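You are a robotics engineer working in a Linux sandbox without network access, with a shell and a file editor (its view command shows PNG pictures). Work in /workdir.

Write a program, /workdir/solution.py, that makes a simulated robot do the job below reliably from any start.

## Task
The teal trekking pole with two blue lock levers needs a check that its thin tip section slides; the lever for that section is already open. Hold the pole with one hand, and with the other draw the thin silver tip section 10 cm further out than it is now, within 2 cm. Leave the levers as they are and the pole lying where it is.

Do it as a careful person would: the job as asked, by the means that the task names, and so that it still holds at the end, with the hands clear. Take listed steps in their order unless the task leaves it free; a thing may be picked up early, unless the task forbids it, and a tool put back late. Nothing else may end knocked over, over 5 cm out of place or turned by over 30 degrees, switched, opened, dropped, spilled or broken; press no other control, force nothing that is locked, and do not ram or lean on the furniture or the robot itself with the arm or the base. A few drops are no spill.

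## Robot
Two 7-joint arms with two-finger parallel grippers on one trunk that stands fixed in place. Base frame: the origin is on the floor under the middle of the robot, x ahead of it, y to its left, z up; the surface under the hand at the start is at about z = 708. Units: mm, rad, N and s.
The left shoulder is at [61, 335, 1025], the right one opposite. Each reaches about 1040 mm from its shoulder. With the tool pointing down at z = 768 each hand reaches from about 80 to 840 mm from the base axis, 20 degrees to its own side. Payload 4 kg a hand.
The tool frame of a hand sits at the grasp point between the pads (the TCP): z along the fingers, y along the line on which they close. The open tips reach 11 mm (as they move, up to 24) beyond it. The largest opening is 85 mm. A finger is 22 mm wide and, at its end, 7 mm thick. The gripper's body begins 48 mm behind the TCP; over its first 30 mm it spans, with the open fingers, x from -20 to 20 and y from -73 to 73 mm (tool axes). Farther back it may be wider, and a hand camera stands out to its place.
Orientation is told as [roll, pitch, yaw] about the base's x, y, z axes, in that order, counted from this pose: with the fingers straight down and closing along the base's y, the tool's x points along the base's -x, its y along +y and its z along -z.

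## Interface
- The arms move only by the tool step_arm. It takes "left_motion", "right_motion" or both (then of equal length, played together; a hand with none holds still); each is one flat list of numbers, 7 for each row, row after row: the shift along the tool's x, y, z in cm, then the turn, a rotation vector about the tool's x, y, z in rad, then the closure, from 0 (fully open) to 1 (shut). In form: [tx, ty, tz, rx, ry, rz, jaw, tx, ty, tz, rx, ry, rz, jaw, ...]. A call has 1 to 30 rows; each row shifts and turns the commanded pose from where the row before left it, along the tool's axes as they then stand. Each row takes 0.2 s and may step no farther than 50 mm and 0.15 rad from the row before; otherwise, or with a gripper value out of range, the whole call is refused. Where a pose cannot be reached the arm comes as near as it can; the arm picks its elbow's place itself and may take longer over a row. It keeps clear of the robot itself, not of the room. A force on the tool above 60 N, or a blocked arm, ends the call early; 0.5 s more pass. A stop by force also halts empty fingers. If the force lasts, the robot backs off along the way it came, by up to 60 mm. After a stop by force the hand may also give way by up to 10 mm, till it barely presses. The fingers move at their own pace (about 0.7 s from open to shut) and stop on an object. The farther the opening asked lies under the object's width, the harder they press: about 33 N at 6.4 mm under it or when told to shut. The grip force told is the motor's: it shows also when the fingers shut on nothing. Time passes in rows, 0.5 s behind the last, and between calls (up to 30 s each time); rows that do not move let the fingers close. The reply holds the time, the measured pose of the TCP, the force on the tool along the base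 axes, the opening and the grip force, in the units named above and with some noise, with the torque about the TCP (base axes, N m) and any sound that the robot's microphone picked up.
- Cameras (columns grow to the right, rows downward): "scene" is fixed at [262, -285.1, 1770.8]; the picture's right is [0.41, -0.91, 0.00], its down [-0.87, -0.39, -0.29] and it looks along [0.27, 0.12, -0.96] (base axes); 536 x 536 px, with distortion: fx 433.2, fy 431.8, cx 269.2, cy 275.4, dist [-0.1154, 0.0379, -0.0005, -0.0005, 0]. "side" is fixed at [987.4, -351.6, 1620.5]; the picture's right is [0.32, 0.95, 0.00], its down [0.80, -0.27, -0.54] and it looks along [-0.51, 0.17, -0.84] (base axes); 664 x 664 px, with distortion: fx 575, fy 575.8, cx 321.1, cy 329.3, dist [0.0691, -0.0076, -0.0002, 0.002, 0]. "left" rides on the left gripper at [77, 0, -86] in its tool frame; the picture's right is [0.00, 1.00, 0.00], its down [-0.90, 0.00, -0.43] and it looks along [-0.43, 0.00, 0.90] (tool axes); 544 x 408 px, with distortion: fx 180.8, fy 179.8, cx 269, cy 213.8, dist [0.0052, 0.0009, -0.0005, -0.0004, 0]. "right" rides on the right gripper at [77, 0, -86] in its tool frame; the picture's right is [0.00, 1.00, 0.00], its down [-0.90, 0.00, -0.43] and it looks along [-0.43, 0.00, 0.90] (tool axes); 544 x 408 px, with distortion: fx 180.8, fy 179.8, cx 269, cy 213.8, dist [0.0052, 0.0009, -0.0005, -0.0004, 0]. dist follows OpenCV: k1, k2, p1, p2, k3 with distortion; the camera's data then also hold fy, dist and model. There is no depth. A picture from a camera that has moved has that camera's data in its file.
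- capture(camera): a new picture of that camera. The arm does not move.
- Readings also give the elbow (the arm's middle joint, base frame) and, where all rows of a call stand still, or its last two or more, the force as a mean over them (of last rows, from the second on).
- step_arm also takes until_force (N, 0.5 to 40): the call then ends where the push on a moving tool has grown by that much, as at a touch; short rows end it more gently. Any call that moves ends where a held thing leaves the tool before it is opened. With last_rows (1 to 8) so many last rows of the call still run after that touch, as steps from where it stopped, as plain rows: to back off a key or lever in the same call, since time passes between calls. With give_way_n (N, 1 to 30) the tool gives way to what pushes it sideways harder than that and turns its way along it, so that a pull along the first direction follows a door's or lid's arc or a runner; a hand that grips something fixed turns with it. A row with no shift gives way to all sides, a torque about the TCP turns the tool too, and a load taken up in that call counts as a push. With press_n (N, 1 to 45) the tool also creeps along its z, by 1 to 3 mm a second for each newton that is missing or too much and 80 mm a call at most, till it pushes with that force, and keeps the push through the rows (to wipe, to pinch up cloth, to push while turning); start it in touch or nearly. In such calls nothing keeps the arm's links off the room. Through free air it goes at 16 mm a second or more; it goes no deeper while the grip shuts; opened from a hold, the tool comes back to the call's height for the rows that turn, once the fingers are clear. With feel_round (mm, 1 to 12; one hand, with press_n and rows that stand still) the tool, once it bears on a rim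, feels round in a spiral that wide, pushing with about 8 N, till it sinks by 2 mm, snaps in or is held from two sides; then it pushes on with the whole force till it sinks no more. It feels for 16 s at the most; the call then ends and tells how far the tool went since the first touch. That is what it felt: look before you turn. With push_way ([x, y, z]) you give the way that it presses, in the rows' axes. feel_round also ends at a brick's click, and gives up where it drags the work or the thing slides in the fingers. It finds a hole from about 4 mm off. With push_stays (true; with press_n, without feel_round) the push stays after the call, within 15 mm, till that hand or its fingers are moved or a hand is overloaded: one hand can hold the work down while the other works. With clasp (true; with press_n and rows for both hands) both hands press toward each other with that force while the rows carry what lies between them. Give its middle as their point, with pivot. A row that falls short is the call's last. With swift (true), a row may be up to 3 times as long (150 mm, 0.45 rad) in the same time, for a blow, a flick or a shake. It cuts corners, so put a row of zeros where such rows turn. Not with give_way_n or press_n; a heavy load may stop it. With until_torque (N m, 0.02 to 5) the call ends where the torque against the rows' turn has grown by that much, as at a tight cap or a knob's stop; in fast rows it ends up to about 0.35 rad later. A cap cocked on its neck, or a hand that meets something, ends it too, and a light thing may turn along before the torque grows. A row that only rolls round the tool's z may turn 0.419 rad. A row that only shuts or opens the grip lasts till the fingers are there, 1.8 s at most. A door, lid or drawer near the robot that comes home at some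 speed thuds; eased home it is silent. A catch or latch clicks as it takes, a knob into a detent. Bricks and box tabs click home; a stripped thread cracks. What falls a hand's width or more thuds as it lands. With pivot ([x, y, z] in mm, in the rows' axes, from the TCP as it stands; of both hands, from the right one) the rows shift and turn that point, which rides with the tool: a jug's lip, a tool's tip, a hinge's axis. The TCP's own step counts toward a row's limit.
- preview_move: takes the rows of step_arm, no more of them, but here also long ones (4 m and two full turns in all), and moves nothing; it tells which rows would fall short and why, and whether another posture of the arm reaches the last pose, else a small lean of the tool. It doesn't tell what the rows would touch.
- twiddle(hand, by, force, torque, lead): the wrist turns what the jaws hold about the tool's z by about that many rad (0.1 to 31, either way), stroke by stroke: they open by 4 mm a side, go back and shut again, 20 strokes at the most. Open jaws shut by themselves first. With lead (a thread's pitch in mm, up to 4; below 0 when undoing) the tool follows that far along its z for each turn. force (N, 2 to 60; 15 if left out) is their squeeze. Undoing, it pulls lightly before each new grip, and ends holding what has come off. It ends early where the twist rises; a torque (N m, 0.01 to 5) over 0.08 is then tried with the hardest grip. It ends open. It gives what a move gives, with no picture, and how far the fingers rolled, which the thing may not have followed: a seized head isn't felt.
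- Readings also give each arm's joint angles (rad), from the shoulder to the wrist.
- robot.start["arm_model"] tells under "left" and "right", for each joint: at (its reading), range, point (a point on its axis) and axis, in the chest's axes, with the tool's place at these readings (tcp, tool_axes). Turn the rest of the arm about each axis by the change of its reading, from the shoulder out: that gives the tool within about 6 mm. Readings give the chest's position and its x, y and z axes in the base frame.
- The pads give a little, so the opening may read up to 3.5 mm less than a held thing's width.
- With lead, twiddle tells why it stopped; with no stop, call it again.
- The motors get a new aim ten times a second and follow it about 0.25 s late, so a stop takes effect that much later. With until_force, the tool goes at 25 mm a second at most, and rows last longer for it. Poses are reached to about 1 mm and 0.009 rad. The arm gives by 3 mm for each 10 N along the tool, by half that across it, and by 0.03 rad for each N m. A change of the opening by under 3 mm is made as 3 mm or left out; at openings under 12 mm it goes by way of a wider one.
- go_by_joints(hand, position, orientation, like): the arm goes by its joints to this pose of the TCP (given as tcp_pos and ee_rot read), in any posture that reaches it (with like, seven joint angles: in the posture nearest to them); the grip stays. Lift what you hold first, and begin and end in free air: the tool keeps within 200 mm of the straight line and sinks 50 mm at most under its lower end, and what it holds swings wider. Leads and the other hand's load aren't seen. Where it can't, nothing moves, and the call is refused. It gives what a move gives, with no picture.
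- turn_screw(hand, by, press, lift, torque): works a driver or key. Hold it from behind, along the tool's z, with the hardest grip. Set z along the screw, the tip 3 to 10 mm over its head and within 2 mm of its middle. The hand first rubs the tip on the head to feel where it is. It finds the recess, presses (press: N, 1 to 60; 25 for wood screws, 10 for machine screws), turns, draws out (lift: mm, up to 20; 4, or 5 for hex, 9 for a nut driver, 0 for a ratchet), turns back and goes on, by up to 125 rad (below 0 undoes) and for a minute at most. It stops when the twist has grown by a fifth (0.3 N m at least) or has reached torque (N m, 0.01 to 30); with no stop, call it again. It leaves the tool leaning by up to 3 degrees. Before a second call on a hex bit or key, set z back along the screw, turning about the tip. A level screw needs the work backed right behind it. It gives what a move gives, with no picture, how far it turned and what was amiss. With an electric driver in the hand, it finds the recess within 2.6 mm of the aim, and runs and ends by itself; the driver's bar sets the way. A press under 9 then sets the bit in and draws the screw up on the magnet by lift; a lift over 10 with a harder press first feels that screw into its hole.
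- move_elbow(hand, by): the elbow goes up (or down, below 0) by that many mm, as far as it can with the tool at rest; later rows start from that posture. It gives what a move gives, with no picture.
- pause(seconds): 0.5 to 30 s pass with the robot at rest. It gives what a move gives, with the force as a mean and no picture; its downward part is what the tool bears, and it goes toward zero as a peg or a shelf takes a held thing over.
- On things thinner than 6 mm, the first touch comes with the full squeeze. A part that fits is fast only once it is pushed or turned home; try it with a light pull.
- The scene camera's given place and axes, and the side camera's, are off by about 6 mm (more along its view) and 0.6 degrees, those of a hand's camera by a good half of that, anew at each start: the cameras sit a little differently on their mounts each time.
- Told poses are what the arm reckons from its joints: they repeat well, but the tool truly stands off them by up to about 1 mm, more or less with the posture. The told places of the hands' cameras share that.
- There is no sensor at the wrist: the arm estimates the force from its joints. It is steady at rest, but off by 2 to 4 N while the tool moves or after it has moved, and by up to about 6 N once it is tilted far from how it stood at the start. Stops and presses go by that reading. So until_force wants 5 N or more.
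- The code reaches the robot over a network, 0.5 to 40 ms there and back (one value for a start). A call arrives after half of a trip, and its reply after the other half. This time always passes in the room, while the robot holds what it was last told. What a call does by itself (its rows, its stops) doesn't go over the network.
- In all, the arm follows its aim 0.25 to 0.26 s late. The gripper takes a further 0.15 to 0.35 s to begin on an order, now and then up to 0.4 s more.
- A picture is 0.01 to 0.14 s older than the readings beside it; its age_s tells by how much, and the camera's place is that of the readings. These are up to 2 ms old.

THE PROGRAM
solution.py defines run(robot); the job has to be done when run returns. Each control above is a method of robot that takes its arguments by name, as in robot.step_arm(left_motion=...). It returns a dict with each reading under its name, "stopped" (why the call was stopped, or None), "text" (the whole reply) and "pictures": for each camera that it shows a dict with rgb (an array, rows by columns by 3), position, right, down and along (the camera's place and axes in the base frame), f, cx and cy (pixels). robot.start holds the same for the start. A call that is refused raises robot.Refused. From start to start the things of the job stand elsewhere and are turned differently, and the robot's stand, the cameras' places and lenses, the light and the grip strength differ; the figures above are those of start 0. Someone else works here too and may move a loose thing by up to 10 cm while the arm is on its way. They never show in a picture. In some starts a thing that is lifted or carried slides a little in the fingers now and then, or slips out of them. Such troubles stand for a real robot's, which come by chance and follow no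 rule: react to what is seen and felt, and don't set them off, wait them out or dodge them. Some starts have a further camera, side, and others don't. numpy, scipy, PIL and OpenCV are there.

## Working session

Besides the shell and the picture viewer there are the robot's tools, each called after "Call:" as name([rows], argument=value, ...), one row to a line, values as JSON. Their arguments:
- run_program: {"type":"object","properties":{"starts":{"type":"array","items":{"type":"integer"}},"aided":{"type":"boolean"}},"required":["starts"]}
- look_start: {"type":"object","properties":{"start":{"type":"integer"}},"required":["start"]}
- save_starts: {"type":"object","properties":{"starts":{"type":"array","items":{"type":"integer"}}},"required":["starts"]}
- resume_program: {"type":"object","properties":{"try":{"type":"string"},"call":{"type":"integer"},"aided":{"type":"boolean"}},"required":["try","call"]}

Start 0 reads:
time_s: 0.0
left_tcp_pos: [526.9, 133.0, 1000.3]
left_ee_rot: [0.0, 0.0, 0.0]
left_wrist_force: [0.0, 0.0, 0.0]
left_ft_torque: [0.0, 0.0, 0.0]
left_width: 85.0
left_finger_force: 0.1
left_joint angles: [0.103, 0.56, -0.51, 1.319, 0.271, 1.33, 2.531]
left_elbow: [279.9, 313.0, 1383.2]
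right_tcp_pos: [556.1, -381.9, 1007.6]
right_ee_rot: [0.0, 0.002, 0.0]
right_wrist_force: [0.0, 0.0, 0.0]
right_ft_torque: [0.0, 0.0, 0.0]
right_width: 85.0
right_finger_force: 0.0
right_joint angles: [0.407, 0.583, 0.894, 1.368, -0.449, 1.401, -2.662]
right_elbow: [279.9, -243.8, 1372.9]
chest position: [0.1, 0.1, 1024.7]
chest axes: [[1.0, -0.0002, 0.0], [0.0002, 1.0, 0.0], [0.0, 0.0, 1.0]]
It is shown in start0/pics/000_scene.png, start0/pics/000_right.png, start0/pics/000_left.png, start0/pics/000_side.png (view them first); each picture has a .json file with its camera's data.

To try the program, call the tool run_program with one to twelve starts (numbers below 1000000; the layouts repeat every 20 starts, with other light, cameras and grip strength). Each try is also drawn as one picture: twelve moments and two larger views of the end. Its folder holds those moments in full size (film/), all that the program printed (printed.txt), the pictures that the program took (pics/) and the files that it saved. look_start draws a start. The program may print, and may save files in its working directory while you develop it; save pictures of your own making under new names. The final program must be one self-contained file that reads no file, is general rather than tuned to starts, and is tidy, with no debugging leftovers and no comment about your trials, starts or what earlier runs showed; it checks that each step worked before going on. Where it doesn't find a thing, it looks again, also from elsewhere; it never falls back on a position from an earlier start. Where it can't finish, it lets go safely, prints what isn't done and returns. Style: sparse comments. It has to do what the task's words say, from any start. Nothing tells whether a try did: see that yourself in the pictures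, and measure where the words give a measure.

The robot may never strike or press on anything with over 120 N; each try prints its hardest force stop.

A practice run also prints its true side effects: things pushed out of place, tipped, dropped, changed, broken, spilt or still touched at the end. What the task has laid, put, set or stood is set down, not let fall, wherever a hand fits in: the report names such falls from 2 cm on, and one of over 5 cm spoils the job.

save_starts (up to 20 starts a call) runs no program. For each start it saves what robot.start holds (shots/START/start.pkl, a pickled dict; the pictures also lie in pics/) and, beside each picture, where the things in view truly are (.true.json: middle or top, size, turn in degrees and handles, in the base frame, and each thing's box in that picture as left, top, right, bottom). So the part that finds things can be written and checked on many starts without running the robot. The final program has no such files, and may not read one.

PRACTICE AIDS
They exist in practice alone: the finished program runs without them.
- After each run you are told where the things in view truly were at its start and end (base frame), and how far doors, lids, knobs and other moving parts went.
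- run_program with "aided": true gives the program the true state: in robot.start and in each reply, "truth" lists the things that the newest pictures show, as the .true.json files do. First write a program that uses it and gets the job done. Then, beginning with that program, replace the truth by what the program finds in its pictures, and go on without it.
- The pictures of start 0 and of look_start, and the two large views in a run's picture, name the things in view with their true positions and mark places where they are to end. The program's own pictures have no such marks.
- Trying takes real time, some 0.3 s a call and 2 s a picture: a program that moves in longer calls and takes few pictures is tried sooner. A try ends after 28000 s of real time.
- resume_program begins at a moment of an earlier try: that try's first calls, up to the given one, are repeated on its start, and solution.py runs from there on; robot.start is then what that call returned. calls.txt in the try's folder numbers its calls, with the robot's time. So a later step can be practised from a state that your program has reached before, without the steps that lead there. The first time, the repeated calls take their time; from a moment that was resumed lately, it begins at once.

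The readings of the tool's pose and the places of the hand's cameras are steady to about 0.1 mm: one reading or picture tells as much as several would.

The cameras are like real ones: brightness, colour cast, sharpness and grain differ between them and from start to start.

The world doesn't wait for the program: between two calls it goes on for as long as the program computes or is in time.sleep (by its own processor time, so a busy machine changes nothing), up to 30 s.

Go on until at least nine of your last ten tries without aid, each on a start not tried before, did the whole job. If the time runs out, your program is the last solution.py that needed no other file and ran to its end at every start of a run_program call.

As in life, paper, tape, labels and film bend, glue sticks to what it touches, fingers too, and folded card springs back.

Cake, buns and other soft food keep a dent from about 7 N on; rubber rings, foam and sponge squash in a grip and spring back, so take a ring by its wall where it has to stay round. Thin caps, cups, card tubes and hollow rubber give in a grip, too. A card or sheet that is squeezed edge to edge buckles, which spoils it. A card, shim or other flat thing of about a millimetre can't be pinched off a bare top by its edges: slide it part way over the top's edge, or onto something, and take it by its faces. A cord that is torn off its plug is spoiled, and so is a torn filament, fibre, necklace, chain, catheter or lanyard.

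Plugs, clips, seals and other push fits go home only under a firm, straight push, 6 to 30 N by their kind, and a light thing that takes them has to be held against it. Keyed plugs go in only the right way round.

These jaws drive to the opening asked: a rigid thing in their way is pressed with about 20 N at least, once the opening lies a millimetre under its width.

```bash
cd /workdir; ls -laR . | head -50; for f in start0/pics/*.json; do echo $f; cat $f; echo; done; nproc; python3 -c "import numpy, scipy, cv2; print(numpy.__version__, scipy.__version__, cv2.__version__)"; pip list 2>/dev/null
```

```text
.:
total 16
drwxr-xr-x  4 agent agent 4096 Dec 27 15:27 .
drwxr-xr-x 22 root  root  4096 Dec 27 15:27 ..
drwxr-xr-x  2 agent agent 4096 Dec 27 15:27 pics
drwxr-xr-x  3 agent agent 4096 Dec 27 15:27 start0

./pics:
total 8
drwxr-xr-x 2 agent agent 4096 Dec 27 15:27 .
drwxr-xr-x 4 agent agent 4096 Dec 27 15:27 ..

./start0:
total 12
drwxr-xr-x 3 agent agent 4096 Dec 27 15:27 .
drwxr-xr-x 4 agent agent 4096 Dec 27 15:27 ..
drwxr-xr-x 2 agent agent 4096 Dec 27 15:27 pics

./start0/pics:
total 1580
drwxr-xr-x 2 agent agent   4096 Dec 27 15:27 .
drwxr-xr-x 3 agent agent   4096 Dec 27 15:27 ..
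-rw-r--r-- 1 agent agent    273 Jan  1  1970 000_left.json
-rw-r--r-- 1 agent agent 314703 Jan  1  1970 000_left.png
-rw-r--r-- 1 agent agent    274 Jan  1  1970 000_right.json
-rw-r--r-- 1 agent agent 286287 Jan  1  1970 000_right.png
-rw-r--r-- 1 agent agent    274 Jan  1  1970 000_scene.json
-rw-r--r-- 1 agent agent 385213 Jan  1  1970 000_scene.png
-rw-r--r-- 1 agent agent    273 Jan  1  1970 000_side.json
-rw-r--r-- 1 agent agent 599259 Jan  1  1970 000_side.png
start0/pics/000_left.json
{"position": [450.8, 132.4, 1086.5], "right": [-0.0005, 1.0, -0.0002], "down": [0.9032, 0.0005, 0.4292], "along": [0.4292, 0.0001, -0.9032], "f": 180.8, "cx": 269.0, "cy": 213.8, "fy": 179.8, "dist": [0.0052, 0.0009, -0.0005, -0.0004, 0], "model": "radial", "age_s": 0.032}
start0/pics/000_right.json
{"position": [479.3, -381.6, 1094.2], "right": [-0.0016, 1.0, -0.0012], "down": [0.9042, 0.002, 0.4272], "along": [0.4272, -0.0004, -0.9042], "f": 180.8, "cx": 269.0, "cy": 213.8, "fy": 179.8, "dist": [0.0052, 0.0009, -0.0005, -0.0004, 0], "model": "radial", "age_s": 0.031}
start0/pics/000_scene.json
{"position": [262.0, -285.1, 1770.8], "right": [0.4058, -0.914, 0.0], "down": [-0.8739, -0.388, -0.293], "along": [0.2678, 0.1189, -0.9561], "f": 433.2, "cx": 269.2, "cy": 275.4, "fy": 431.8, "dist": [-0.1154, 0.0379, -0.0005, -0.0005, 0], "model": "radial", "age_s": 0.034}
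start0/pics/000_side.json
{"position": [987.4, -351.6, 1620.5], "right": [0.3179, 0.9481, 0.0], "down": [0.7983, -0.2677, -0.5394], "along": [-0.5115, 0.1715, -0.842], "f": 575.0, "cx": 321.1, "cy": 329.3, "fy": 575.8, "dist": [0.0691, -0.0076, -0.0002, 0.002, 0], "model": "radial", "age_s": 0.043}
2
2.3.5 1.16.1 4.12.0
```

View /workdir/start0/pics/000_scene.png

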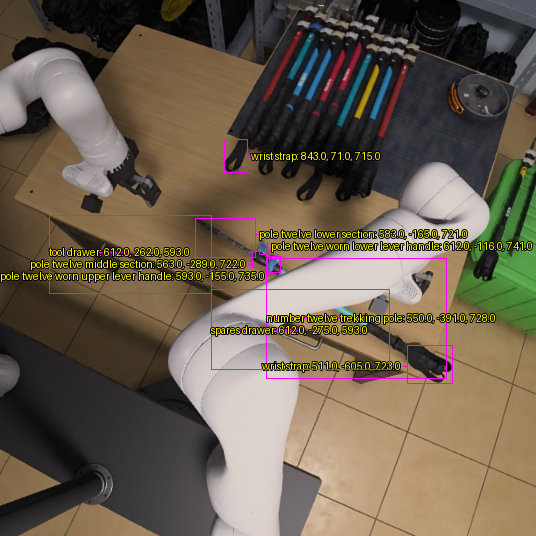

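View /workdir/start0/pics/000_side.png

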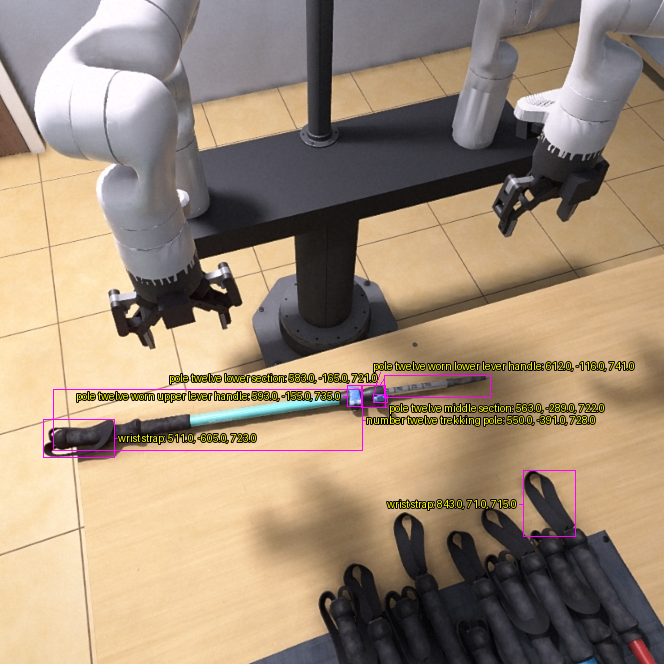

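View /workdir/start0/pics/000_left.png

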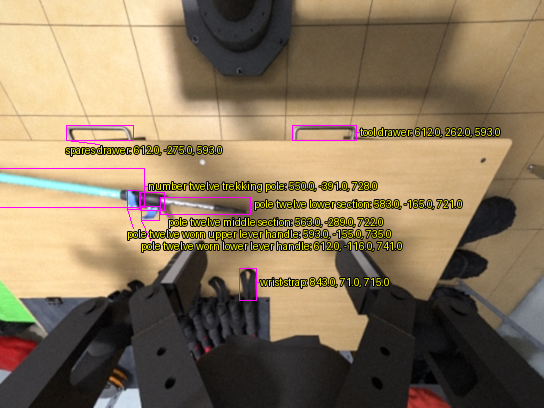

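View /workdir/start0/pics/000_right.png

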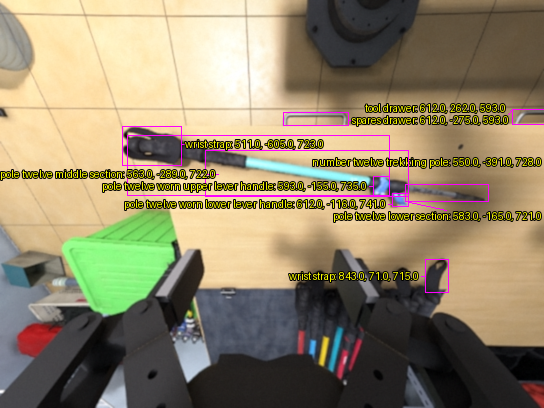

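Call:
save_starts(starts=[0,1,2,3,4,5,6,7,8,9,10,11,12,13,14,15,16,17,18,19])

```text
shots/0: start.pkl, pics/000_scene.true.json, pics/000_right.true.json, pics/000_left.true.json, pics/000_side.true.json
shots/1: start.pkl, pics/000_scene.true.json, pics/000_right.true.json, pics/000_left.true.json, pics/000_side.true.json
shots/2: start.pkl, pics/000_scene.true.json, pics/000_right.true.json, pics/000_left.true.json, pics/000_side.true.json
shots/3: start.pkl, pics/000_scene.true.json, pics/000_right.true.json, pics/000_left.true.json, pics/000_side.true.json
shots/4: start.pkl, pics/000_scene.true.json, pics/000_right.true.json, pics/000_left.true.json, pics/000_side.true.json
shots/5: start.pkl, pics/000_scene.true.json, pics/000_right.true.json, pics/000_left.true.json, pics/000_side.true.json
shots/6: start.pkl, pics/000_scene.true.json, pics/000_right.true.json, pics/000_left.true.json, pics/000_side.true.json
shots/7: start.pkl, pics/000_scene.true.json, pics/000_right.true.json, pics/000_left.true.json, pics/000_side.true.json
shots/8: start.pkl, pics/000_scene.true.json, pics/000_right.true.json, pics/000_left.true.json, pics/000_side.true.json
shots/9: start.pkl, pics/000_scene.true.json, pics/000_right.true.json, pics/000_left.true.json, pics/000_side.true.json
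shots/10: start.pkl, pics/000_scene.true.json, pics/000_right.true.json, pics/000_left.true.json, pics/000_side.true.json
shots/11: start.pkl, pics/000_scene.true.json, pics/000_right.true.json, pics/000_left.true.json, pics/000_side.true.json
shots/12: start.pkl, pics/000_scene.true.json, pics/000_right.true.json, pics/000_left.true.json, pics/000_side.true.json
shots/13: start.pkl, pics/000_scene.true.json, pics/000_right.true.json, pics/000_left.true.json, pics/000_side.true.json
shots/14: start.pkl, pics/000_scene.true.json, pics/000_right.true.json, pics/000_left.true.json, pics/000_side.true.json
shots/15: start.pkl, pics/000_scene.true.json, pics/000_right.true.json, pics/000_left.true.json, pics/000_side.true.json
shots/16: start.pkl, pics/000_scene.true.json, pics/000_right.true.json, pics/000_left.true.json, pics/000_side.true.json
shots/17: start.pkl, pics/000_scene.true.json, pics/000_right.true.json, pics/000_left.true.json, pics/000_side.true.json
shots/18: start.pkl, pics/000_scene.true.json, pics/000_right.true.json, pics/000_left.true.json, pics/000_side.true.json
shots/19: start.pkl, pics/000_scene.true.json, pics/000_right.true.json, pics/000_left.true.json, pics/000_side.true.json
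```

```bash
cd /workdir; ls shots/0 shots/0/pics; cat shots/0/pics/000_right.true.json; echo; python3 -c "
import pickle
s=pickle.load(open('shots/0/start.pkl','rb'))
for k,v in s.items():
    if k=='pictures':
        for c,p in v.items(): print(c,{a:(b if a!='rgb' else (b.shape,b.dtype)) for a,b in p.items()})
    else: print(k,repr(v))
"
```

```text
shots/0:
pics
start.pkl

shots/0/pics:
000_left.json
000_left.png
000_left.true.json
000_right.json
000_right.png
000_right.true.json
000_scene.json
000_scene.png
000_scene.true.json
000_side.json
000_side.png
000_side.true.json
{"time_s": 0.0, "things": [{"name": "number twelve trekking pole", "centre": [550.0, -391.0, 728.0], "size": [504.0, 39.0, 44.0], "yaw": 81.0, "tilt": 0, "foot_top_z": [705.0, 751.0], "box": [127, 135, 389, 195]}, {"name": "pole twelve lower section", "centre": [583.0, -165.0, 721.0], "handles": [[616.0, 42.0, 721.0]], "moves": "slides", "axis": [0.16, 0.99, 0.0], "now": 100.0, "shut_open": [0.0, 330.0], "box": [405, 184, 488, 201]}, {"name": "pole twelve middle section", "centre": [563.0, -289.0, 722.0], "handles": [[588.0, -131.0, 721.0]], "moves": "slides", "axis": [0.16, 0.99, 0.0], "now": 0.0, "shut_open": [0.0, 340.0], "box": [205, 150, 408, 196]}, {"name": "pole twelve worn upper lever handle", "centre": [593.0, -155.0, 735.0], "handles": [[570.0, -154.0, 732.0]], "moves": "turns", "axis": [0.16, 0.99, 0.0], "pivot": [601.0, -156.0, 734.0], "now": -0.0, "shut_open": [0.0, 110.0], "box": [373, 176, 389, 195]}, {"name": "wrist strap", "centre": [511.0, -605.0, 723.0], "corners": [[533.0, -568.0, 732.0], [508.0, -555.0, 736.0], [486.0, -646.0, 725.0], [523.0, -652.0, 726.0]], "top_z": 742.0, "box": [122, 126, 181, 165]}, {"name": "pole twelve worn lower lever handle", "centre": [612.0, -116.0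, 741.0], "handles": [[617.0, -120.0, 763.0]], "moves": "turns", "axis": [0.16, 0.99, 0.0], "pivot": [608.0, -116.0, 734.0], "now": 110.0, "shut_open": [0.0, 110.0], "box": [392, 193, 408, 206]}, {"name": "wrist strap", "centre": [843.0, 71.0, 715.0], "corners": [[891.0, 66.0, 727.0], [891.0, 75.0, 727.0], [797.0, 79.0, 711.0], [798.0, 66.0, 711.0]], "top_z": 727.0, "box": [425, 259, 448, 292]}, {"name": "spares drawer", "centre": [612.0, -275.0, 593.0], "handles": [[452.0, -275.0, 611.0]], "moves": "slides", "axis": [-1.0, 0.0, 0.0], "now": 0.0, "shut_open": [0.0, 300.0], "box": [283, 112, 348, 125]}, {"name": "tool drawer", "centre": [612.0, 262.0, 593.0], "handles": [[452.0, 262.0, 611.0]], "moves": "slides", "axis": [-1.0, 0.0, 0.0], "now": 0.0, "shut_open": [0.0, 300.0], "box": [512, 109, 558, 124]}]}
stopped None
text 'time_s: 0.0\nleft_tcp_pos: [526.9, 133.0, 1000.3]\nleft_ee_rot: [0.0, 0.0, 0.0]\nleft_wrist_force: [0.0, 0.0, 0.0]\nleft_ft_torque: [0.0, 0.0, 0.0]\nleft_width: 85.0\nleft_finger_force: 0.1\nleft_joint angles: [0.103, 0.56, -0.51, 1.319, 0.271, 1.33, 2.531]\nleft_elbow: [279.9, 313.0, 1383.2]\nright_tcp_pos: [556.1, -381.9, 1007.6]\nright_ee_rot: [0.0, 0.002, 0.0]\nright_wrist_force: [0.0, 0.0, 0.0]\nright_ft_torque: [0.0, 0.0, 0.0]\nright_width: 85.0\nright_finger_force: 0.0\nright_joint angles: [0.407, 0.583, 0.894, 1.368, -0.449, 1.401, -2.662]\nright_elbow: [279.9, -243.8, 1372.9]\nchest position: [0.1, 0.1, 1024.7]\nchest axes: [[1.0, -0.0002, 0.0], [0.0002, 1.0, 0.0], [0.0, 0.0, 1.0]]'
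time_s 0.0
left_tcp_pos [526.9, 133.0, 1000.3]
left_ee_rot [0.0, 0.0, 0.0]
left_wrist_force [0.0, 0.0, 0.0]
left_ft_torque [0.0, 0.0, 0.0]
left_width 85.0
left_finger_force 0.1
left_joint angles [0.103, 0.56, -0.51, 1.319, 0.271, 1.33, 2.531]
left_elbow [279.9, 313.0, 1383.2]
right_tcp_pos [556.1, -381.9, 1007.6]
right_ee_rot [0.0, 0.002, 0.0]
right_wrist_force [0.0, 0.0, 0.0]
right_ft_torque [0.0, 0.0, 0.0]
right_width 85.0
right_finger_force 0.0
right_joint angles [0.407, 0.583, 0.894, 1.368, -0.449, 1.401, -2.662]
right_elbow [279.9, -243.8, 1372.9]
chest position [0.1, 0.1, 1024.7]
chest axes [[1.0, -0.0002, 0.0], [0.0002, 1.0, 0.0], [0.0, 0.0, 1.0]]
scene {'position': array([ 262. , -285.1, 1770.8]), 'right': array([ 0.4058, -0.914 ,  0.    ]), 'down': array([-0.8739, -0.388 , -0.293 ]), 'along': array([ 0.2678,  0.1189, -0.9561]), 'f': 433.2, 'cx': 269.2, 'cy': 275.4, 'fy': 431.8, 'dist': array([-0.1154,  0.0379, -0.0005, -0.0005,  0.    ]), 'model': 'radial', 'age_s': 0.034, 'rgb': ((536, 536, 3), dtype('uint8'))}
right {'position': array([ 479.3, -381.6, 1094.2]), 'right': array([-0.0016,  1.    , -0.0012]), 'down': array([0.9042, 0.002 , 0.4272]), 'along': array([ 4.272e-01, -4.000e-04, -9.042e-01]), 'f': 180.8, 'cx': 269.0, 'cy': 213.8, 'fy': 179.8, 'dist': array([ 0.0052,  0.0009, -0.0005, -0.0004,  0.    ]), 'model': 'radial', 'age_s': 0.031, 'rgb': ((408, 544, 3), dtype('uint8'))}
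left {'position': array([ 450.8,  132.4, 1086.5]), 'right': array([-5.e-04,  1.e+00, -2.e-04]), 'down': array([9.032e-01, 5.000e-04, 4.292e-01]), 'along': array([ 4.292e-01,  1.000e-04, -9.032e-01]), 'f': 180.8, 'cx': 269.0, 'cy': 213.8, 'fy': 179.8, 'dist': array([ 0.0052,  0.0009, -0.0005, -0.0004,  0.    ]), 'model': 'radial', 'age_s': 0.032, 'rgb': ((408, 544, 3), dtype('uint8'))}
side {'position': array([ 987.4, -351.6, 1620.5]), 'right': array([0.3179, 0.9481, 0.    ]), 'down': array([ 0.7983, -0.2677, -0.5394]), 'along': array([-0.5115,  0.1715, -0.842 ]), 'f': 575.0, 'cx': 321.1, 'cy': 329.3, 'fy': 575.8, 'dist': array([ 0.0691, -0.0076, -0.0002,  0.002 ,  0.    ]), 'model': 'radial', 'age_s': 0.043, 'rgb': ((664, 664, 3), dtype('uint8'))}
arm_model {'left': {'at': [0.10263, 0.55938, -0.50929, 1.31982, 0.26983, 1.33029, 2.53125], 'range': [[-3.05433, 3.05433], [-2.19911, 2.19911], [-3.05433, 3.05433], [0.03491, 2.53073], [-3.05433, 3.05433], [-2.04204, 2.04204], [-3.05433, 3.05433]], 'point': [[60.0, 330.0, -128.4], [60.6, 335.3, 0.0], [172.3, 330.2, 178.3], [280.1, 313.5, 358.3], [442.8, 192.2, 310.2], [527.0, 133.1, 285.0], [526.9, 133.0, 117.5]], 'axis': [[0.0, 0.0, -1.0], [0.1025, 0.9947, 0.0], [0.5279, -0.0544, 0.8476], [0.5006, 0.8261, -0.2587], [0.7957, -0.5568, -0.2383], [0.5733, 0.8193, 0.0001], [0.0, 0.0001, -1.0]], 'slides': [False, False, False, False, False, False, False], 'tcp': [526.9, 133.0, -24.5], 'tool_axes': [[-1.0, 0.0003, 0.0], [0.0003, 1.0, 0.0001], [0.0, 0.0001, -1.0]]}, 'right': {'at': [0.40596, 0.58277, 0.89343, 1.36834, -0.44872, 1.40132, -2.6611], 'range': [[-3.05433, 3.05433], [-2.19911, 2.19911], [-3.05433, 3.05433], [0.03491, 2.53073], [-3.05433, 3.05433], [-2.04204, 2.04204], [-3.05433, 3.05433]], 'point': [[60.0, -330.0, -128.4],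 [62.1, -334.9, 0.0], [171.0, -295.1, 175.6], [279.6, -244.0, 348.6], [464.0, -333.6, 310.4], [556.7, -381.6, 292.4], [556.5, -381.6, 124.9]], 'axis': [[0.0, 0.0, 1.0], [-0.395, 0.9187, 0.0], [-0.5056, -0.2174, -0.8349], [0.3501, 0.8328, -0.4289], [-0.8741, 0.4551, 0.1701], [0.4615, 0.8871, -0.0016], [0.002, 0.0007, 1.0]], 'slides': [False, False, False, False, False, False, False], 'tcp': [556.2, -381.7, -17.1], 'tool_axes': [[-1.0, -0.0007, 0.002], [-0.0007, 1.0, -0.0007], [-0.002, -0.0007, -1.0]]}}
```

```bash
cd /workdir; mkdir -p dev; cat > dev/summ.py <<'E'
import pickle, json, glob, numpy as np, cv2
for i in range(20):
    s=pickle.load(open(f'shots/{i}/start.pkl','rb'))
    th={}
    for f in glob.glob(f'shots/{i}/pics/*.true.json'):
        for t in json.load(open(f))['things']:
            th[t['name']+(str(t['centre']) if 'strap' in t['name'] else '')]=t
    print('==',i,list(s['pictures']),s['left_tcp_pos'],s['right_tcp_pos'],s['left_ee_rot'],s['right_ee_rot'],s['chest position'], s['pictures']['left']['rgb'].shape, s['pictures']['left']['f'])
    for n,t in th.items():
        if 'drawer' in n or 'strap' in n: continue
        print('   ',{k:v for k,v in t.items() if k not in('box','moves','shut_open')})
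E
python3 dev/summ.py
```

```text
== 0 ['scene', 'right', 'left', 'side'] [526.9, 133.0, 1000.3] [556.1, -381.9, 1007.6] [0.0, 0.0, 0.0] [0.0, 0.002, 0.0] [0.1, 0.1, 1024.7] (408, 544, 3) 180.8
    {'name': 'number twelve trekking pole', 'centre': [550.0, -391.0, 728.0], 'size': [504.0, 39.0, 44.0], 'yaw': 81.0, 'tilt': 0, 'foot_top_z': [705.0, 751.0]}
    {'name': 'pole twelve lower section', 'centre': [583.0, -165.0, 721.0], 'handles': [[616.0, 42.0, 721.0]], 'axis': [0.16, 0.99, 0.0], 'now': 100.0}
    {'name': 'pole twelve middle section', 'centre': [563.0, -289.0, 722.0], 'handles': [[588.0, -131.0, 721.0]], 'axis': [0.16, 0.99, 0.0], 'now': 0.0}
    {'name': 'pole twelve worn upper lever handle', 'centre': [593.0, -155.0, 735.0], 'handles': [[570.0, -154.0, 732.0]], 'axis': [0.16, 0.99, 0.0], 'pivot': [601.0, -156.0, 734.0], 'now': -0.0}
    {'name': 'pole twelve worn lower lever handle', 'centre': [612.0, -116.0, 741.0], 'handles': [[617.0, -120.0, 763.0]], 'axis': [0.16, 0.99, 0.0], 'pivot': [608.0, -116.0, 734.0], 'now': 110.0}
== 1 ['scene', 'right', 'left', 'side'] [457.5, 292.5, 1037.5] [518.4, -162.4, 968.6] [0.0, 0.002, 0.0] [0.0, 0.0, 0.0] [0.0, -0.0, 1024.6] (408, 544, 3) 180.8
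    {'name': 'number twelve trekking pole', 'centre': [745.0, -260.0, 729.0], 'size': [504.0, 39.0, 44.0], 'yaw': 87.0, 'tilt': 0, 'foot_top_z': [706.0, 752.0]}
    {'name': 'pole twelve lower section', 'centre': [753.0, -32.0, 721.0], 'handles': [[765.0, 177.0, 720.0]], 'axis': [0.05, 1.0, 0.0], 'now': 100.0}
    {'name': 'pole twelve middle section', 'centre': [747.0, -157.0, 722.0], 'handles': [[755.0, 3.0, 721.0]], 'axis': [0.05, 1.0, 0.0], 'now': 0.0}
    {'name': 'pole twelve worn upper lever handle', 'centre': [762.0, -20.0, 735.0], 'handles': [[740.0, -22.0, 733.0]], 'axis': [0.05, 1.0, 0.0], 'pivot': [771.0, -21.0, 734.0], 'now': -0.0}
    {'name': 'pole twelve worn lower lever handle', 'centre': [777.0, 20.0, 741.0], 'handles': [[782.0, 17.0, 763.0]], 'axis': [0.05, 1.0, 0.0], 'pivot': [773.0, 20.0, 734.0], 'now': 110.0}
== 2 ['scene', 'right', 'left', 'side'] [529.7, 335.6, 979.0] [531.7, -110.2, 935.1] [0.0, 0.0, 0.0] [0.0, 0.0, 0.0] [0.0, 0.2, 1024.9] (408, 544, 3) 180.8
    {'name': 'number twelve trekking pole', 'centre': [670.0, -101.0, 729.0], 'size': [504.0, 39.0, 44.0], 'yaw': 73.0, 'tilt': 0, 'foot_top_z': [706.0, 752.0]}
    {'name': 'pole twelve lower section', 'centre': [734.0, 118.0, 721.0], 'handles': [[795.0, 319.0, 720.0]], 'axis': [0.29, 0.96, 0.0], 'now': 100.0}
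    {'name': 'pole twelve middle section', 'centre': [697.0, -2.0, 722.0], 'handles': [[744.0, 151.0, 721.0]], 'axis': [0.29, 0.96, 0.0], 'now': 0.0}
    {'name': 'pole twelve worn upper lever handle', 'centre': [745.0, 127.0, 735.0], 'handles': [[723.0, 131.0, 733.0]], 'axis': [0.29, 0.96, 0.0], 'pivot': [753.0, 125.0, 734.0], 'now': -0.0}
    {'name': 'pole twelve worn lower lever handle', 'centre': [769.0, 163.0, 741.0], 'handles': [[774.0, 159.0, 763.0]], 'axis': [0.29, 0.96, 0.0], 'pivot': [765.0, 164.0, 734.0], 'now': 110.0}
== 3 ['scene', 'right', 'left', 'side'] [457.2, 48.8, 957.8] [516.8, -546.8, 1009.3] [0.0, 0.0, 0.0] [0.0, 0.0, -0.002] [-0.0, 0.0, 1025.0] (408, 544, 3) 180.8
    {'name': 'number twelve trekking pole', 'centre': [690.0, 59.0, 729.0], 'size': [504.0, 39.0, 44.0], 'yaw': -82.0, 'tilt': 0, 'foot_top_z': [706.0, 752.0]}
    {'name': 'pole twelve lower section', 'centre': [724.0, -167.0, 721.0], 'handles': [[751.0, -375.0, 720.0]], 'axis': [0.13, -0.99, 0.0], 'now': 100.0}
    {'name': 'pole twelve middle section', 'centre': [707.0, -43.0, 722.0], 'handles': [[728.0, -201.0, 721.0]], 'axis': [0.13, -0.99, 0.0], 'now': 0.0}
    {'name': 'pole twelve worn upper lever handle', 'centre': [717.0, -180.0, 735.0], 'handles': [[739.0, -174.0, 733.0]], 'axis': [0.13, -0.99, 0.0], 'pivot': [709.0, -181.0, 734.0], 'now': -0.0}
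    {'name': 'pole twelve worn lower lever handle', 'centre': [710.0, -222.0, 741.0], 'handles': [[704.0, -220.0, 763.0]], 'axis': [0.13, -0.99, 0.0], 'pivot': [714.0, -221.0, 734.0], 'now': 110.0}
== 4 ['scene', 'right', 'left', 'side'] [522.4, 147.4, 980.1] [549.7, -213.9, 939.9] [0.0, 0.002, 0.0] [0.0, 0.0, 0.0] [-0.2, 0.1, 1024.8] (408, 544, 3) 180.8
    {'name': 'number twelve trekking pole', 'centre': [694.0, -324.0, 729.0], 'size': [504.0, 39.0, 44.0], 'yaw': 100.0, 'tilt': 0, 'foot_top_z': [706.0, 752.0]}
    {'name': 'pole twelve lower section', 'centre': [652.0, -101.0, 721.0], 'handles': [[616.0, 106.0, 720.0]], 'axis': [-0.17, 0.99, 0.0], 'now': 100.0}
    {'name': 'pole twelve middle section', 'centre': [674.0, -224.0, 722.0], 'handles': [[646.0, -66.0, 721.0]], 'axis': [-0.17, 0.99, 0.0], 'now': 0.0}
    {'name': 'pole twelve worn upper lever handle', 'centre': [658.0, -87.0, 735.0], 'handles': [[636.0, -94.0, 733.0]], 'axis': [-0.17, 0.99, 0.0], 'pivot': [667.0, -86.0, 734.0], 'now': -0.0}
    {'name': 'pole twelve worn lower lever handle', 'centre': [663.0, -44.0, 741.0], 'handles': [[669.0, -46.0, 763.0]], 'axis': [-0.17, 0.99, 0.0], 'pivot': [660.0, -45.0, 734.0], 'now': 110.0}
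    {'name': 'pole twelve upper thumb nut', 'centre': [667.0, -86.0, 711.0], 'size': [13.0, 12.0, 5.0], 'yaw': 100.0, 'tilt': 180, 'foot_top_z': [709.0, 714.0], 'handles': [[667.0, -86.0, 711.0]]}
    {'name': 'pole twelve lower thumb nut', 'centre': [660.0, -46.0, 711.0], 'size': [13.0, 12.0, 5.0], 'yaw': 100.0, 'tilt': 180, 'foot_top_z': [708.0, 713.0], 'handles': [[660.0, -46.0, 711.0]]}
== 5 ['scene', 'right', 'left', 'side'] [535.1, 244.6, 940.4] [517.7, -164.5, 928.5] [0.0, 0.0, 0.001] [0.0, 0.0, 0.002] [-0.0, -0.2, 1024.7] (408, 544, 3) 180.8
    {'name': 'number twelve trekking pole', 'centre': [766.0, -267.0, 728.0], 'size': [504.0, 39.0, 44.0], 'yaw': 99.0, 'tilt': 0, 'foot_top_z': [705.0, 751.0]}
    {'name': 'pole twelve lower section', 'centre': [727.0, -43.0, 721.0], 'handles': [[695.0, 165.0, 721.0]], 'axis': [-0.15, 0.99, 0.0], 'now': 100.0}
    {'name': 'pole twelve middle section', 'centre': [747.0, -166.0, 722.0], 'handles': [[722.0, -8.0, 721.0]], 'axis': [-0.15, 0.99, 0.0], 'now': 0.0}
    {'name': 'pole twelve worn upper lever handle', 'centre': [734.0, -29.0, 735.0], 'handles': [[712.0, -35.0, 732.0]], 'axis': [-0.15, 0.99, 0.0], 'pivot': [742.0, -28.0, 734.0], 'now': -0.0}
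    {'name': 'pole twelve worn lower lever handle', 'centre': [739.0, 13.0, 741.0], 'handles': [[745.0, 12.0, 763.0]], 'axis': [-0.15, 0.99, 0.0], 'pivot': [736.0, 13.0, 734.0], 'now': 110.0}
== 6 ['scene', 'right', 'left', 'side'] [528.8, 535.4, 972.5] [484.7, -541.5, 1037.0] [0.002, 0.0, -0.002] [0.0, 0.0, -0.002] [-0.1, 0.0, 1024.8] (408, 544, 3) 180.8
    {'name': 'number twelve trekking pole', 'centre': [617.0, -101.0, 729.0], 'size': [504.0, 39.0, 44.0], 'yaw': 79.0, 'tilt': 0, 'foot_top_z': [706.0, 752.0]}
    {'name': 'pole twelve lower section', 'centre': [659.0, 122.0, 721.0], 'handles': [[700.0, 328.0, 720.0]], 'axis': [0.2, 0.98, 0.0], 'now': 100.0}
== 7 ['scene', 'right', 'left', 'side'] [555.7, 291.0, 957.8] [514.2, -175.9, 929.1] [0.0, 0.0, 0.0] [-0.004, 0.0, 0.0] [-0.0, -0.0, 1024.7] (408, 544, 3) 180.8
    {'name': 'number twelve trekking pole', 'centre': [634.0, -279.0, 729.0], 'size': [504.0, 39.0, 44.0], 'yaw': 76.0, 'tilt': 0, 'foot_top_z': [706.0, 752.0]}
    {'name': 'pole twelve lower section', 'centre': [685.0, -57.0, 721.0], 'handles': [[736.0, 146.0, 720.0]], 'axis': [0.24, 0.97, 0.0], 'now': 100.0}
    {'name': 'pole twelve middle section', 'centre': [656.0, -179.0, 722.0], 'handles': [[694.0, -23.0, 721.0]], 'axis': [0.24, 0.97, 0.0], 'now': 0.0}
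    {'name': 'pole twelve worn upper lever handle', 'centre': [696.0, -47.0, 735.0], 'handles': [[674.0, -45.0, 733.0]], 'axis': [0.24, 0.97, 0.0], 'pivot': [705.0, -50.0, 734.0], 'now': -0.0}
    {'name': 'pole twelve worn lower lever handle', 'centre': [718.0, -10.0, 741.0], 'handles': [[723.0, -14.0, 763.0]], 'axis': [0.24, 0.97, 0.0], 'pivot': [714.0, -10.0, 734.0], 'now': 110.0}
== 8 ['scene', 'right', 'left', 'side'] [423.0, 632.0, 976.3] [483.1, -249.0, 1033.7] [0.0, 0.0, 0.002] [0.002, -0.002, 0.0] [-0.1, 0.0, 1024.7] (408, 544, 3) 180.8
    {'name': 'number twelve trekking pole', 'centre': [794.0, 195.0, 729.0], 'size': [504.0, 39.0, 44.0], 'yaw': -132.0, 'tilt': 0, 'foot_top_z': [706.0, 752.0]}
    {'name': 'pole twelve lower section', 'centre': [644.0, 24.0, 721.0], 'handles': [[504.0, -133.0, 720.0]], 'axis': [-0.67, -0.75, 0.0], 'now': 100.0}
    {'name': 'pole twelve worn lower lever handle', 'centre': [593.0, -2.0, 741.0], 'handles': [[591.0, 3.0, 763.0]], 'axis': [-0.67, -0.75, 0.0], 'pivot': [596.0, -5.0, 734.0], 'now': 110.0}
    {'name': 'pole twelve lower thumb nut', 'centre': [597.0, -5.0, 711.0], 'size': [13.0, 12.0, 5.0], 'yaw': -132.0, 'tilt': 180, 'foot_top_z': [708.0, 713.0], 'handles': [[597.0, -5.0, 711.0]]}
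    {'name': 'pole twelve worn upper lever handle', 'centre': [630.0, 20.0, 735.0], 'handles': [[649.0, 7.0, 733.0]], 'axis': [-0.67, -0.75, 0.0], 'pivot': [624.0, 26.0, 734.0], 'now': -0.0}
== 9 ['scene', 'right', 'left', 'side'] [392.2, 607.0, 1024.9] [372.7, 51.7, 988.4] [0.0, 0.0, 0.0] [0.0, 0.0, -0.001] [-0.1, -0.1, 1024.8] (408, 544, 3) 180.8
    {'name': 'number twelve trekking pole', 'centre': [538.0, -49.0, 729.0], 'size': [504.0, 39.0, 44.0], 'yaw': 103.0, 'tilt': 0, 'foot_top_z': [705.0, 752.0]}
    {'name': 'pole twelve lower section', 'centre': [483.0, 172.0, 721.0], 'handles': [[436.0, 377.0, 720.0]], 'axis': [-0.23, 0.97, -0.01], 'now': 100.0}
    {'name': 'pole twelve middle section', 'centre': [512.0, 51.0, 722.0], 'handles': [[475.0, 206.0, 721.0]], 'axis': [-0.23, 0.97, -0.01], 'now': 0.0}
    {'name': 'pole twelve worn upper lever handle', 'centre': [489.0, 186.0, 735.0], 'handles': [[467.0, 178.0, 732.0]], 'axis': [-0.23, 0.97, -0.01], 'pivot': [497.0, 188.0, 734.0], 'now': -0.0}
    {'name': 'pole twelve worn lower lever handle', 'centre': [491.0, 229.0, 741.0], 'handles': [[497.0, 228.0, 763.0]], 'axis': [-0.23, 0.97, -0.01], 'pivot': [488.0, 228.0, 734.0], 'now': 110.0}
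== 10 ['scene', 'right', 'left', 'side'] [568.9, 263.3, 945.7] [494.3, -226.2, 1020.2] [0.0, 0.0, 0.0] [-0.001, 0.0, 0.0] [-0.0, -0.0, 1024.9] (408, 544, 3) 180.8
    {'name': 'number twelve trekking pole', 'centre': [691.0, -265.0, 729.0], 'size': [504.0, 39.0, 44.0], 'yaw': 94.0, 'tilt': 0, 'foot_top_z': [706.0, 752.0]}
    {'name': 'pole twelve lower section', 'centre': [672.0, -38.0, 721.0], 'handles': [[657.0, 171.0, 720.0]], 'axis': [-0.07, 1.0, 0.0], 'now': 100.0}
    {'name': 'pole twelve worn lower lever handle', 'centre': [688.0, 16.0, 741.0], 'handles': [[694.0, 14.0, 763.0]], 'axis': [-0.07, 1.0, 0.0], 'pivot': [685.0, 16.0, 734.0], 'now': 110.0}
    {'name': 'pole twelve middle section', 'centre': [681.0, -163.0, 722.0], 'handles': [[669.0, -3.0, 721.0]], 'axis': [-0.07, 1.0, 0.0], 'now': 0.0}
    {'name': 'pole twelve worn upper lever handle', 'centre': [679.0, -25.0, 735.0], 'handles': [[656.0, -30.0, 733.0]], 'axis': [-0.07, 1.0, 0.0], 'pivot': [687.0, -25.0, 734.0], 'now': -0.0}
== 11 ['scene', 'right', 'left', 'side'] [526.9, 134.3, 993.1] [461.5, -287.6, 1036.6] [0.0, -0.002, 0.0] [0.002, -0.002, 0.0] [-0.1, 0.1, 1024.8] (408, 544, 3) 180.8
    {'name': 'number twelve trekking pole', 'centre': [699.0, 225.0, 729.0], 'size': [504.0, 39.0, 44.0], 'yaw': -124.0, 'tilt': 0, 'foot_top_z': [706.0, 752.0]}
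    {'name': 'pole twelve lower section', 'centre': [573.0, 36.0, 721.0], 'handles': [[454.0, -137.0, 720.0]], 'axis': [-0.57, -0.82, 0.0], 'now': 100.0}
    {'name': 'pole twelve worn upper lever handle', 'centre': [559.0, 30.0, 735.0], 'handles': [[579.0, 20.0, 733.0]], 'axis': [-0.57, -0.82, 0.0], 'pivot': [552.0, 35.0, 734.0], 'now': -0.0}
    {'name': 'pole twelve worn lower lever handle', 'centre': [525.0, 3.0, 741.0], 'handles': [[522.0, 9.0, 763.0]], 'axis': [-0.57, -0.82, 0.0], 'pivot': [529.0, 1.0, 734.0], 'now': 110.0}
    {'name': 'pole twelve middle section', 'centre': [643.0, 139.0, 722.0], 'handles': [[553.0, 7.0, 721.0]], 'axis': [-0.57, -0.82, 0.0], 'now': 0.0}
== 12 ['scene', 'right', 'left', 'side'] [532.1, 414.2, 989.7] [376.6, -13.4, 983.8] [-0.002, 0.0, 0.0] [0.0, -0.002, 0.0] [-0.0, -0.1, 1024.8] (408, 544, 3) 180.8
    {'name': 'number twelve trekking pole', 'centre': [705.0, -125.0, 729.0], 'size': [504.0, 39.0, 44.0], 'yaw': 102.0, 'tilt': 0, 'foot_top_z': [706.0, 752.0]}
    {'name': 'pole twelve lower section', 'centre': [654.0, 97.0, 721.0], 'handles': [[610.0, 302.0, 720.0]], 'axis': [-0.21, 0.98, 0.0], 'now': 100.0}
    {'name': 'pole twelve worn lower lever handle', 'centre': [663.0, 153.0, 741.0], 'handles': [[669.0, 152.0, 763.0]], 'axis': [-0.21, 0.98, 0.0], 'pivot': [659.0, 152.0, 734.0], 'now': 110.0}
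    {'name': 'pole twelve worn upper lever handle', 'centre': [660.0, 111.0, 735.0], 'handles': [[638.0, 103.0, 733.0]], 'axis': [-0.21, 0.98, 0.0], 'pivot': [668.0, 112.0, 734.0], 'now': -0.0}
    {'name': 'pole twelve middle section', 'centre': [681.0, -25.0, 722.0], 'handles': [[647.0, 131.0, 721.0]], 'axis': [-0.21, 0.98, 0.0], 'now': 0.0}
== 13 ['scene', 'right', 'left', 'side'] [598.3, 188.3, 933.7] [532.4, -331.3, 951.0] [0.0, 0.0, 0.0] [-0.002, 0.0, 0.001] [-0.1, -0.2, 1024.7] (408, 544, 3) 180.8
    {'name': 'number twelve trekking pole', 'centre': [585.0, 227.0, 729.0], 'size': [504.0, 39.0, 44.0], 'yaw': -76.0, 'tilt': 0, 'foot_top_z': [706.0, 752.0]}
    {'name': 'pole twelve lower section', 'centre': [641.0, 7.0, 721.0], 'handles': [[691.0, -197.0, 720.0]], 'axis': [0.23, -0.97, 0.0], 'now': 100.0}
    {'name': 'pole twelve middle section', 'centre': [612.0, 128.0, 722.0], 'handles': [[650.0, -27.0, 721.0]], 'axis': [0.23, -0.97, 0.0], 'now': 0.0}
    {'name': 'pole twelve worn upper lever handle', 'centre': [636.0, -7.0, 735.0], 'handles': [[658.0, 1.0, 733.0]], 'axis': [0.23, -0.97, 0.0], 'pivot': [628.0, -9.0, 734.0], 'now': -0.0}
    {'name': 'pole twelve worn lower lever handle', 'centre': [634.0, -50.0, 741.0], 'handles': [[628.0, -49.0, 763.0]], 'axis': [0.23, -0.97, 0.0], 'pivot': [637.0, -49.0, 734.0], 'now': 110.0}
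== 14 ['scene', 'right', 'left', 'side'] [520.1, 449.2, 967.8] [477.7, -605.4, 1019.0] [0.0, -0.002, -0.002] [0.0, 0.0, -0.005] [0.2, 0.0, 1024.7] (408, 544, 3) 180.8
    {'name': 'number twelve trekking pole', 'centre': [551.0, 16.0, 729.0], 'size': [504.0, 39.0, 44.0], 'yaw': -94.0, 'tilt': 0, 'foot_top_z': [706.0, 752.0]}
    {'name': 'pole twelve lower section', 'centre': [540.0, -212.0, 721.0], 'handles': [[527.0, -421.0, 720.0]], 'axis': [-0.06, -1.0, 0.0], 'now': 100.0}
    {'name': 'pole twelve worn lower lever handle', 'centre': [516.0, -264.0, 741.0], 'handles': [[511.0, -261.0, 763.0]], 'axis': [-0.06, -1.0, 0.0], 'pivot': [520.0, -264.0, 734.0], 'now': 110.0}
== 15 ['scene', 'right', 'left', 'side'] [505.0, 347.9, 992.7] [467.3, -574.3, 1030.0] [0.0, -0.002, 0.0] [0.0, 0.0, 0.0] [0.1, -0.1, 1024.7] (408, 544, 3) 180.8
    {'name': 'number twelve trekking pole', 'centre': [636.0, -154.0, 729.0], 'size': [504.0, 39.0, 44.0], 'yaw': 78.0, 'tilt': 0, 'foot_top_z': [706.0, 752.0]}
    {'name': 'pole twelve lower section', 'centre': [680.0, 69.0, 721.0], 'handles': [[724.0, 274.0, 720.0]], 'axis': [0.21, 0.98, 0.0], 'now': 100.0}
    {'name': 'pole twelve worn lower lever handle', 'centre': [712.0, 117.0, 741.0], 'handles': [[717.0, 113.0, 763.0]], 'axis': [0.21, 0.98, 0.0], 'pivot': [708.0, 117.0, 734.0], 'now': 110.0}
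    {'name': 'pole twelve worn upper lever handle', 'centre': [691.0, 79.0, 735.0], 'handles': [[668.0, 81.0, 733.0]], 'axis': [0.21, 0.98, 0.0], 'pivot': [699.0, 77.0, 734.0], 'now': -0.0}
== 16 ['scene', 'right', 'left', 'side'] [458.0, 36.2, 987.0] [512.7, -442.1, 977.7] [0.0, 0.0, 0.0] [-0.002, 0.002, 0.002] [0.2, 0.0, 1024.8] (408, 544, 3) 180.8
    {'name': 'number twelve trekking pole', 'centre': [618.0, -426.0, 729.0], 'size': [504.0, 39.0, 44.0], 'yaw': 103.0, 'tilt': 0, 'foot_top_z': [706.0, 752.0]}
    {'name': 'pole twelve lower section', 'centre': [562.0, -205.0, 721.0], 'handles': [[514.0, -1.0, 720.0]], 'axis': [-0.23, 0.97, 0.0], 'now': 100.0}
    {'name': 'pole twelve middle section', 'centre': [592.0, -326.0, 722.0], 'handles': [[554.0, -171.0, 721.0]], 'axis': [-0.23, 0.97, 0.0], 'now': 0.0}
    {'name': 'pole twelve worn lower lever handle', 'centre': [570.0, -148.0, 741.0], 'handles': [[576.0, -149.0, 763.0]], 'axis': [-0.23, 0.97, 0.0], 'pivot': [566.0, -149.0, 734.0], 'now': 110.0}
    {'name': 'pole twelve worn upper lever handle', 'centre': [568.0, -191.0, 735.0], 'handles': [[546.0, -199.0, 733.0]], 'axis': [-0.23, 0.97, 0.0], 'pivot': [576.0, -189.0, 734.0], 'now': -0.0}
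== 17 ['scene', 'right', 'left', 'side'] [527.8, 129.1, 936.9] [567.2, -266.8, 945.4] [0.0, 0.0, 0.0] [-0.002, 0.0, 0.0] [-0.1, -0.0, 1024.7] (408, 544, 3) 180.8
    {'name': 'number twelve trekking pole', 'centre': [552.0, -349.0, 729.0], 'size': [504.0, 39.0, 44.0], 'yaw': 94.0, 'tilt': 0, 'foot_top_z': [706.0, 752.0]}
    {'name': 'pole twelve lower section', 'centre': [531.0, -123.0, 721.0], 'handles': [[514.0, 87.0, 720.0]], 'axis': [-0.08, 1.0, 0.0], 'now': 100.0}
    {'name': 'pole twelve middle section', 'centre': [541.0, -247.0, 722.0], 'handles': [[528.0, -88.0, 721.0]], 'axis': [-0.08, 1.0, 0.0], 'now': 0.0}
    {'name': 'pole twelve worn upper lever handle', 'centre': [538.0, -110.0, 735.0], 'handles': [[516.0, -114.0, 733.0]], 'axis': [-0.08, 1.0, 0.0], 'pivot': [547.0, -109.0, 734.0], 'now': -0.0}
    {'name': 'pole twelve worn lower lever handle', 'centre': [547.0, -68.0, 741.0], 'handles': [[553.0, -70.0, 763.0]], 'axis': [-0.08, 1.0, 0.0], 'pivot': [544.0, -68.0, 734.0], 'now': 110.0}
== 18 ['scene', 'right', 'left', 'side'] [375.0, -26.3, 955.1] [208.0, -781.6, 1005.7] [0.0, 0.0, -0.002] [0.0, 0.0, 0.002] [-0.1, 0.0, 1024.9] (408, 544, 3) 180.8
    {'name': 'number twelve trekking pole', 'centre': [318.0, -665.0, 729.0], 'size': [504.0, 39.0, 44.0], 'yaw': 60.0, 'tilt': 0, 'foot_top_z': [706.0, 752.0]}
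    {'name': 'pole twelve lower section', 'centre': [431.0, -467.0, 721.0], 'handles': [[537.0, -286.0, 720.0]], 'axis': [0.51, 0.86, 0.0], 'now': 100.0}
    {'name': 'pole twelve middle section', 'centre': [368.0, -575.0, 722.0], 'handles': [[448.0, -437.0, 721.0]], 'axis': [0.51, 0.86, 0.0], 'now': 0.0}
== 19 ['scene', 'right', 'left', 'side'] [534.7, 328.3, 995.4] [522.6, -147.9, 1032.5] [0.0, -0.002, 0.002] [0.0, 0.0, 0.0] [0.1, 0.0, 1024.8] (408, 544, 3) 180.8
    {'name': 'number twelve trekking pole', 'centre': [546.0, -182.0, 729.0], 'size': [504.0, 39.0, 44.0], 'yaw': 83.0, 'tilt': 0, 'foot_top_z': [706.0, 752.0]}
    {'name': 'pole twelve lower section', 'centre': [571.0, 44.0, 721.0], 'handles': [[597.0, 253.0, 720.0]], 'axis': [0.12, 0.99, 0.0], 'now': 100.0}
    {'name': 'pole twelve middle section', 'centre': [556.0, -79.0, 722.0], 'handles': [[575.0, 79.0, 721.0]], 'axis': [0.12, 0.99, 0.0], 'now': 0.0}
    {'name': 'pole twelve worn lower lever handle', 'centre': [598.0, 95.0, 741.0], 'handles': [[603.0, 92.0, 763.0]], 'axis': [0.12, 0.99, 0.0], 'pivot': [594.0, 95.0, 734.0], 'now': 110.0}
    {'name': 'pole twelve worn upper lever handle', 'centre': [581.0, 56.0, 735.0], 'handles': [[558.0, 56.0, 733.0]], 'axis': [0.12, 0.99, 0.0], 'pivot': [589.0, 55.0, 734.0], 'now': -0.0}
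    {'name': 'pole twelve lower thumb nut', 'centre': [594.0, 95.0, 711.0], 'size': [13.0, 12.0, 5.0], 'yaw': 83.0, 'tilt': 180, 'foot_top_z': [708.0, 713.0], 'handles': [[594.0, 95.0, 711.0]]}
    {'name': 'pole twelve upper thumb nut', 'centre': [589.0, 54.0, 711.0], 'size': [13.0, 12.0, 5.0], 'yaw': 83.0, 'tilt': 180, 'foot_top_z': [709.0, 714.0], 'handles': [[589.0, 54.0, 711.0]]}
```

```bash
cd /workdir; cat > dev/mont.py <<'E'
import pickle, numpy as np, cv2
for cam in ['scene','left','right','side']:
    ims=[]
    for i in range(20):
        s=pickle.load(open(f'shots/{i}/start.pkl','rb'))
        if cam in s['pictures']:
            im=cv2.resize(s['pictures'][cam]['rgb'][:,:,::-1],(400,400) if cam in('scene','side') else (480,360),interpolation=cv2.INTER_AREA)
        else: im=np.zeros((400,400,3),np.uint8)
        cv2.putText(im,str(i),(5,25),0,0.8,(0,255,255),2); ims.append(im)
    n=5 if cam in('scene','side') else 4
    cv2.imwrite(f'dev/m_{cam}.png',np.vstack([np.hstack(ims[r*n:r*n+n]) for r in range(20//n)]))
E
python3 dev/mont.py
```

```text
(no output)
```

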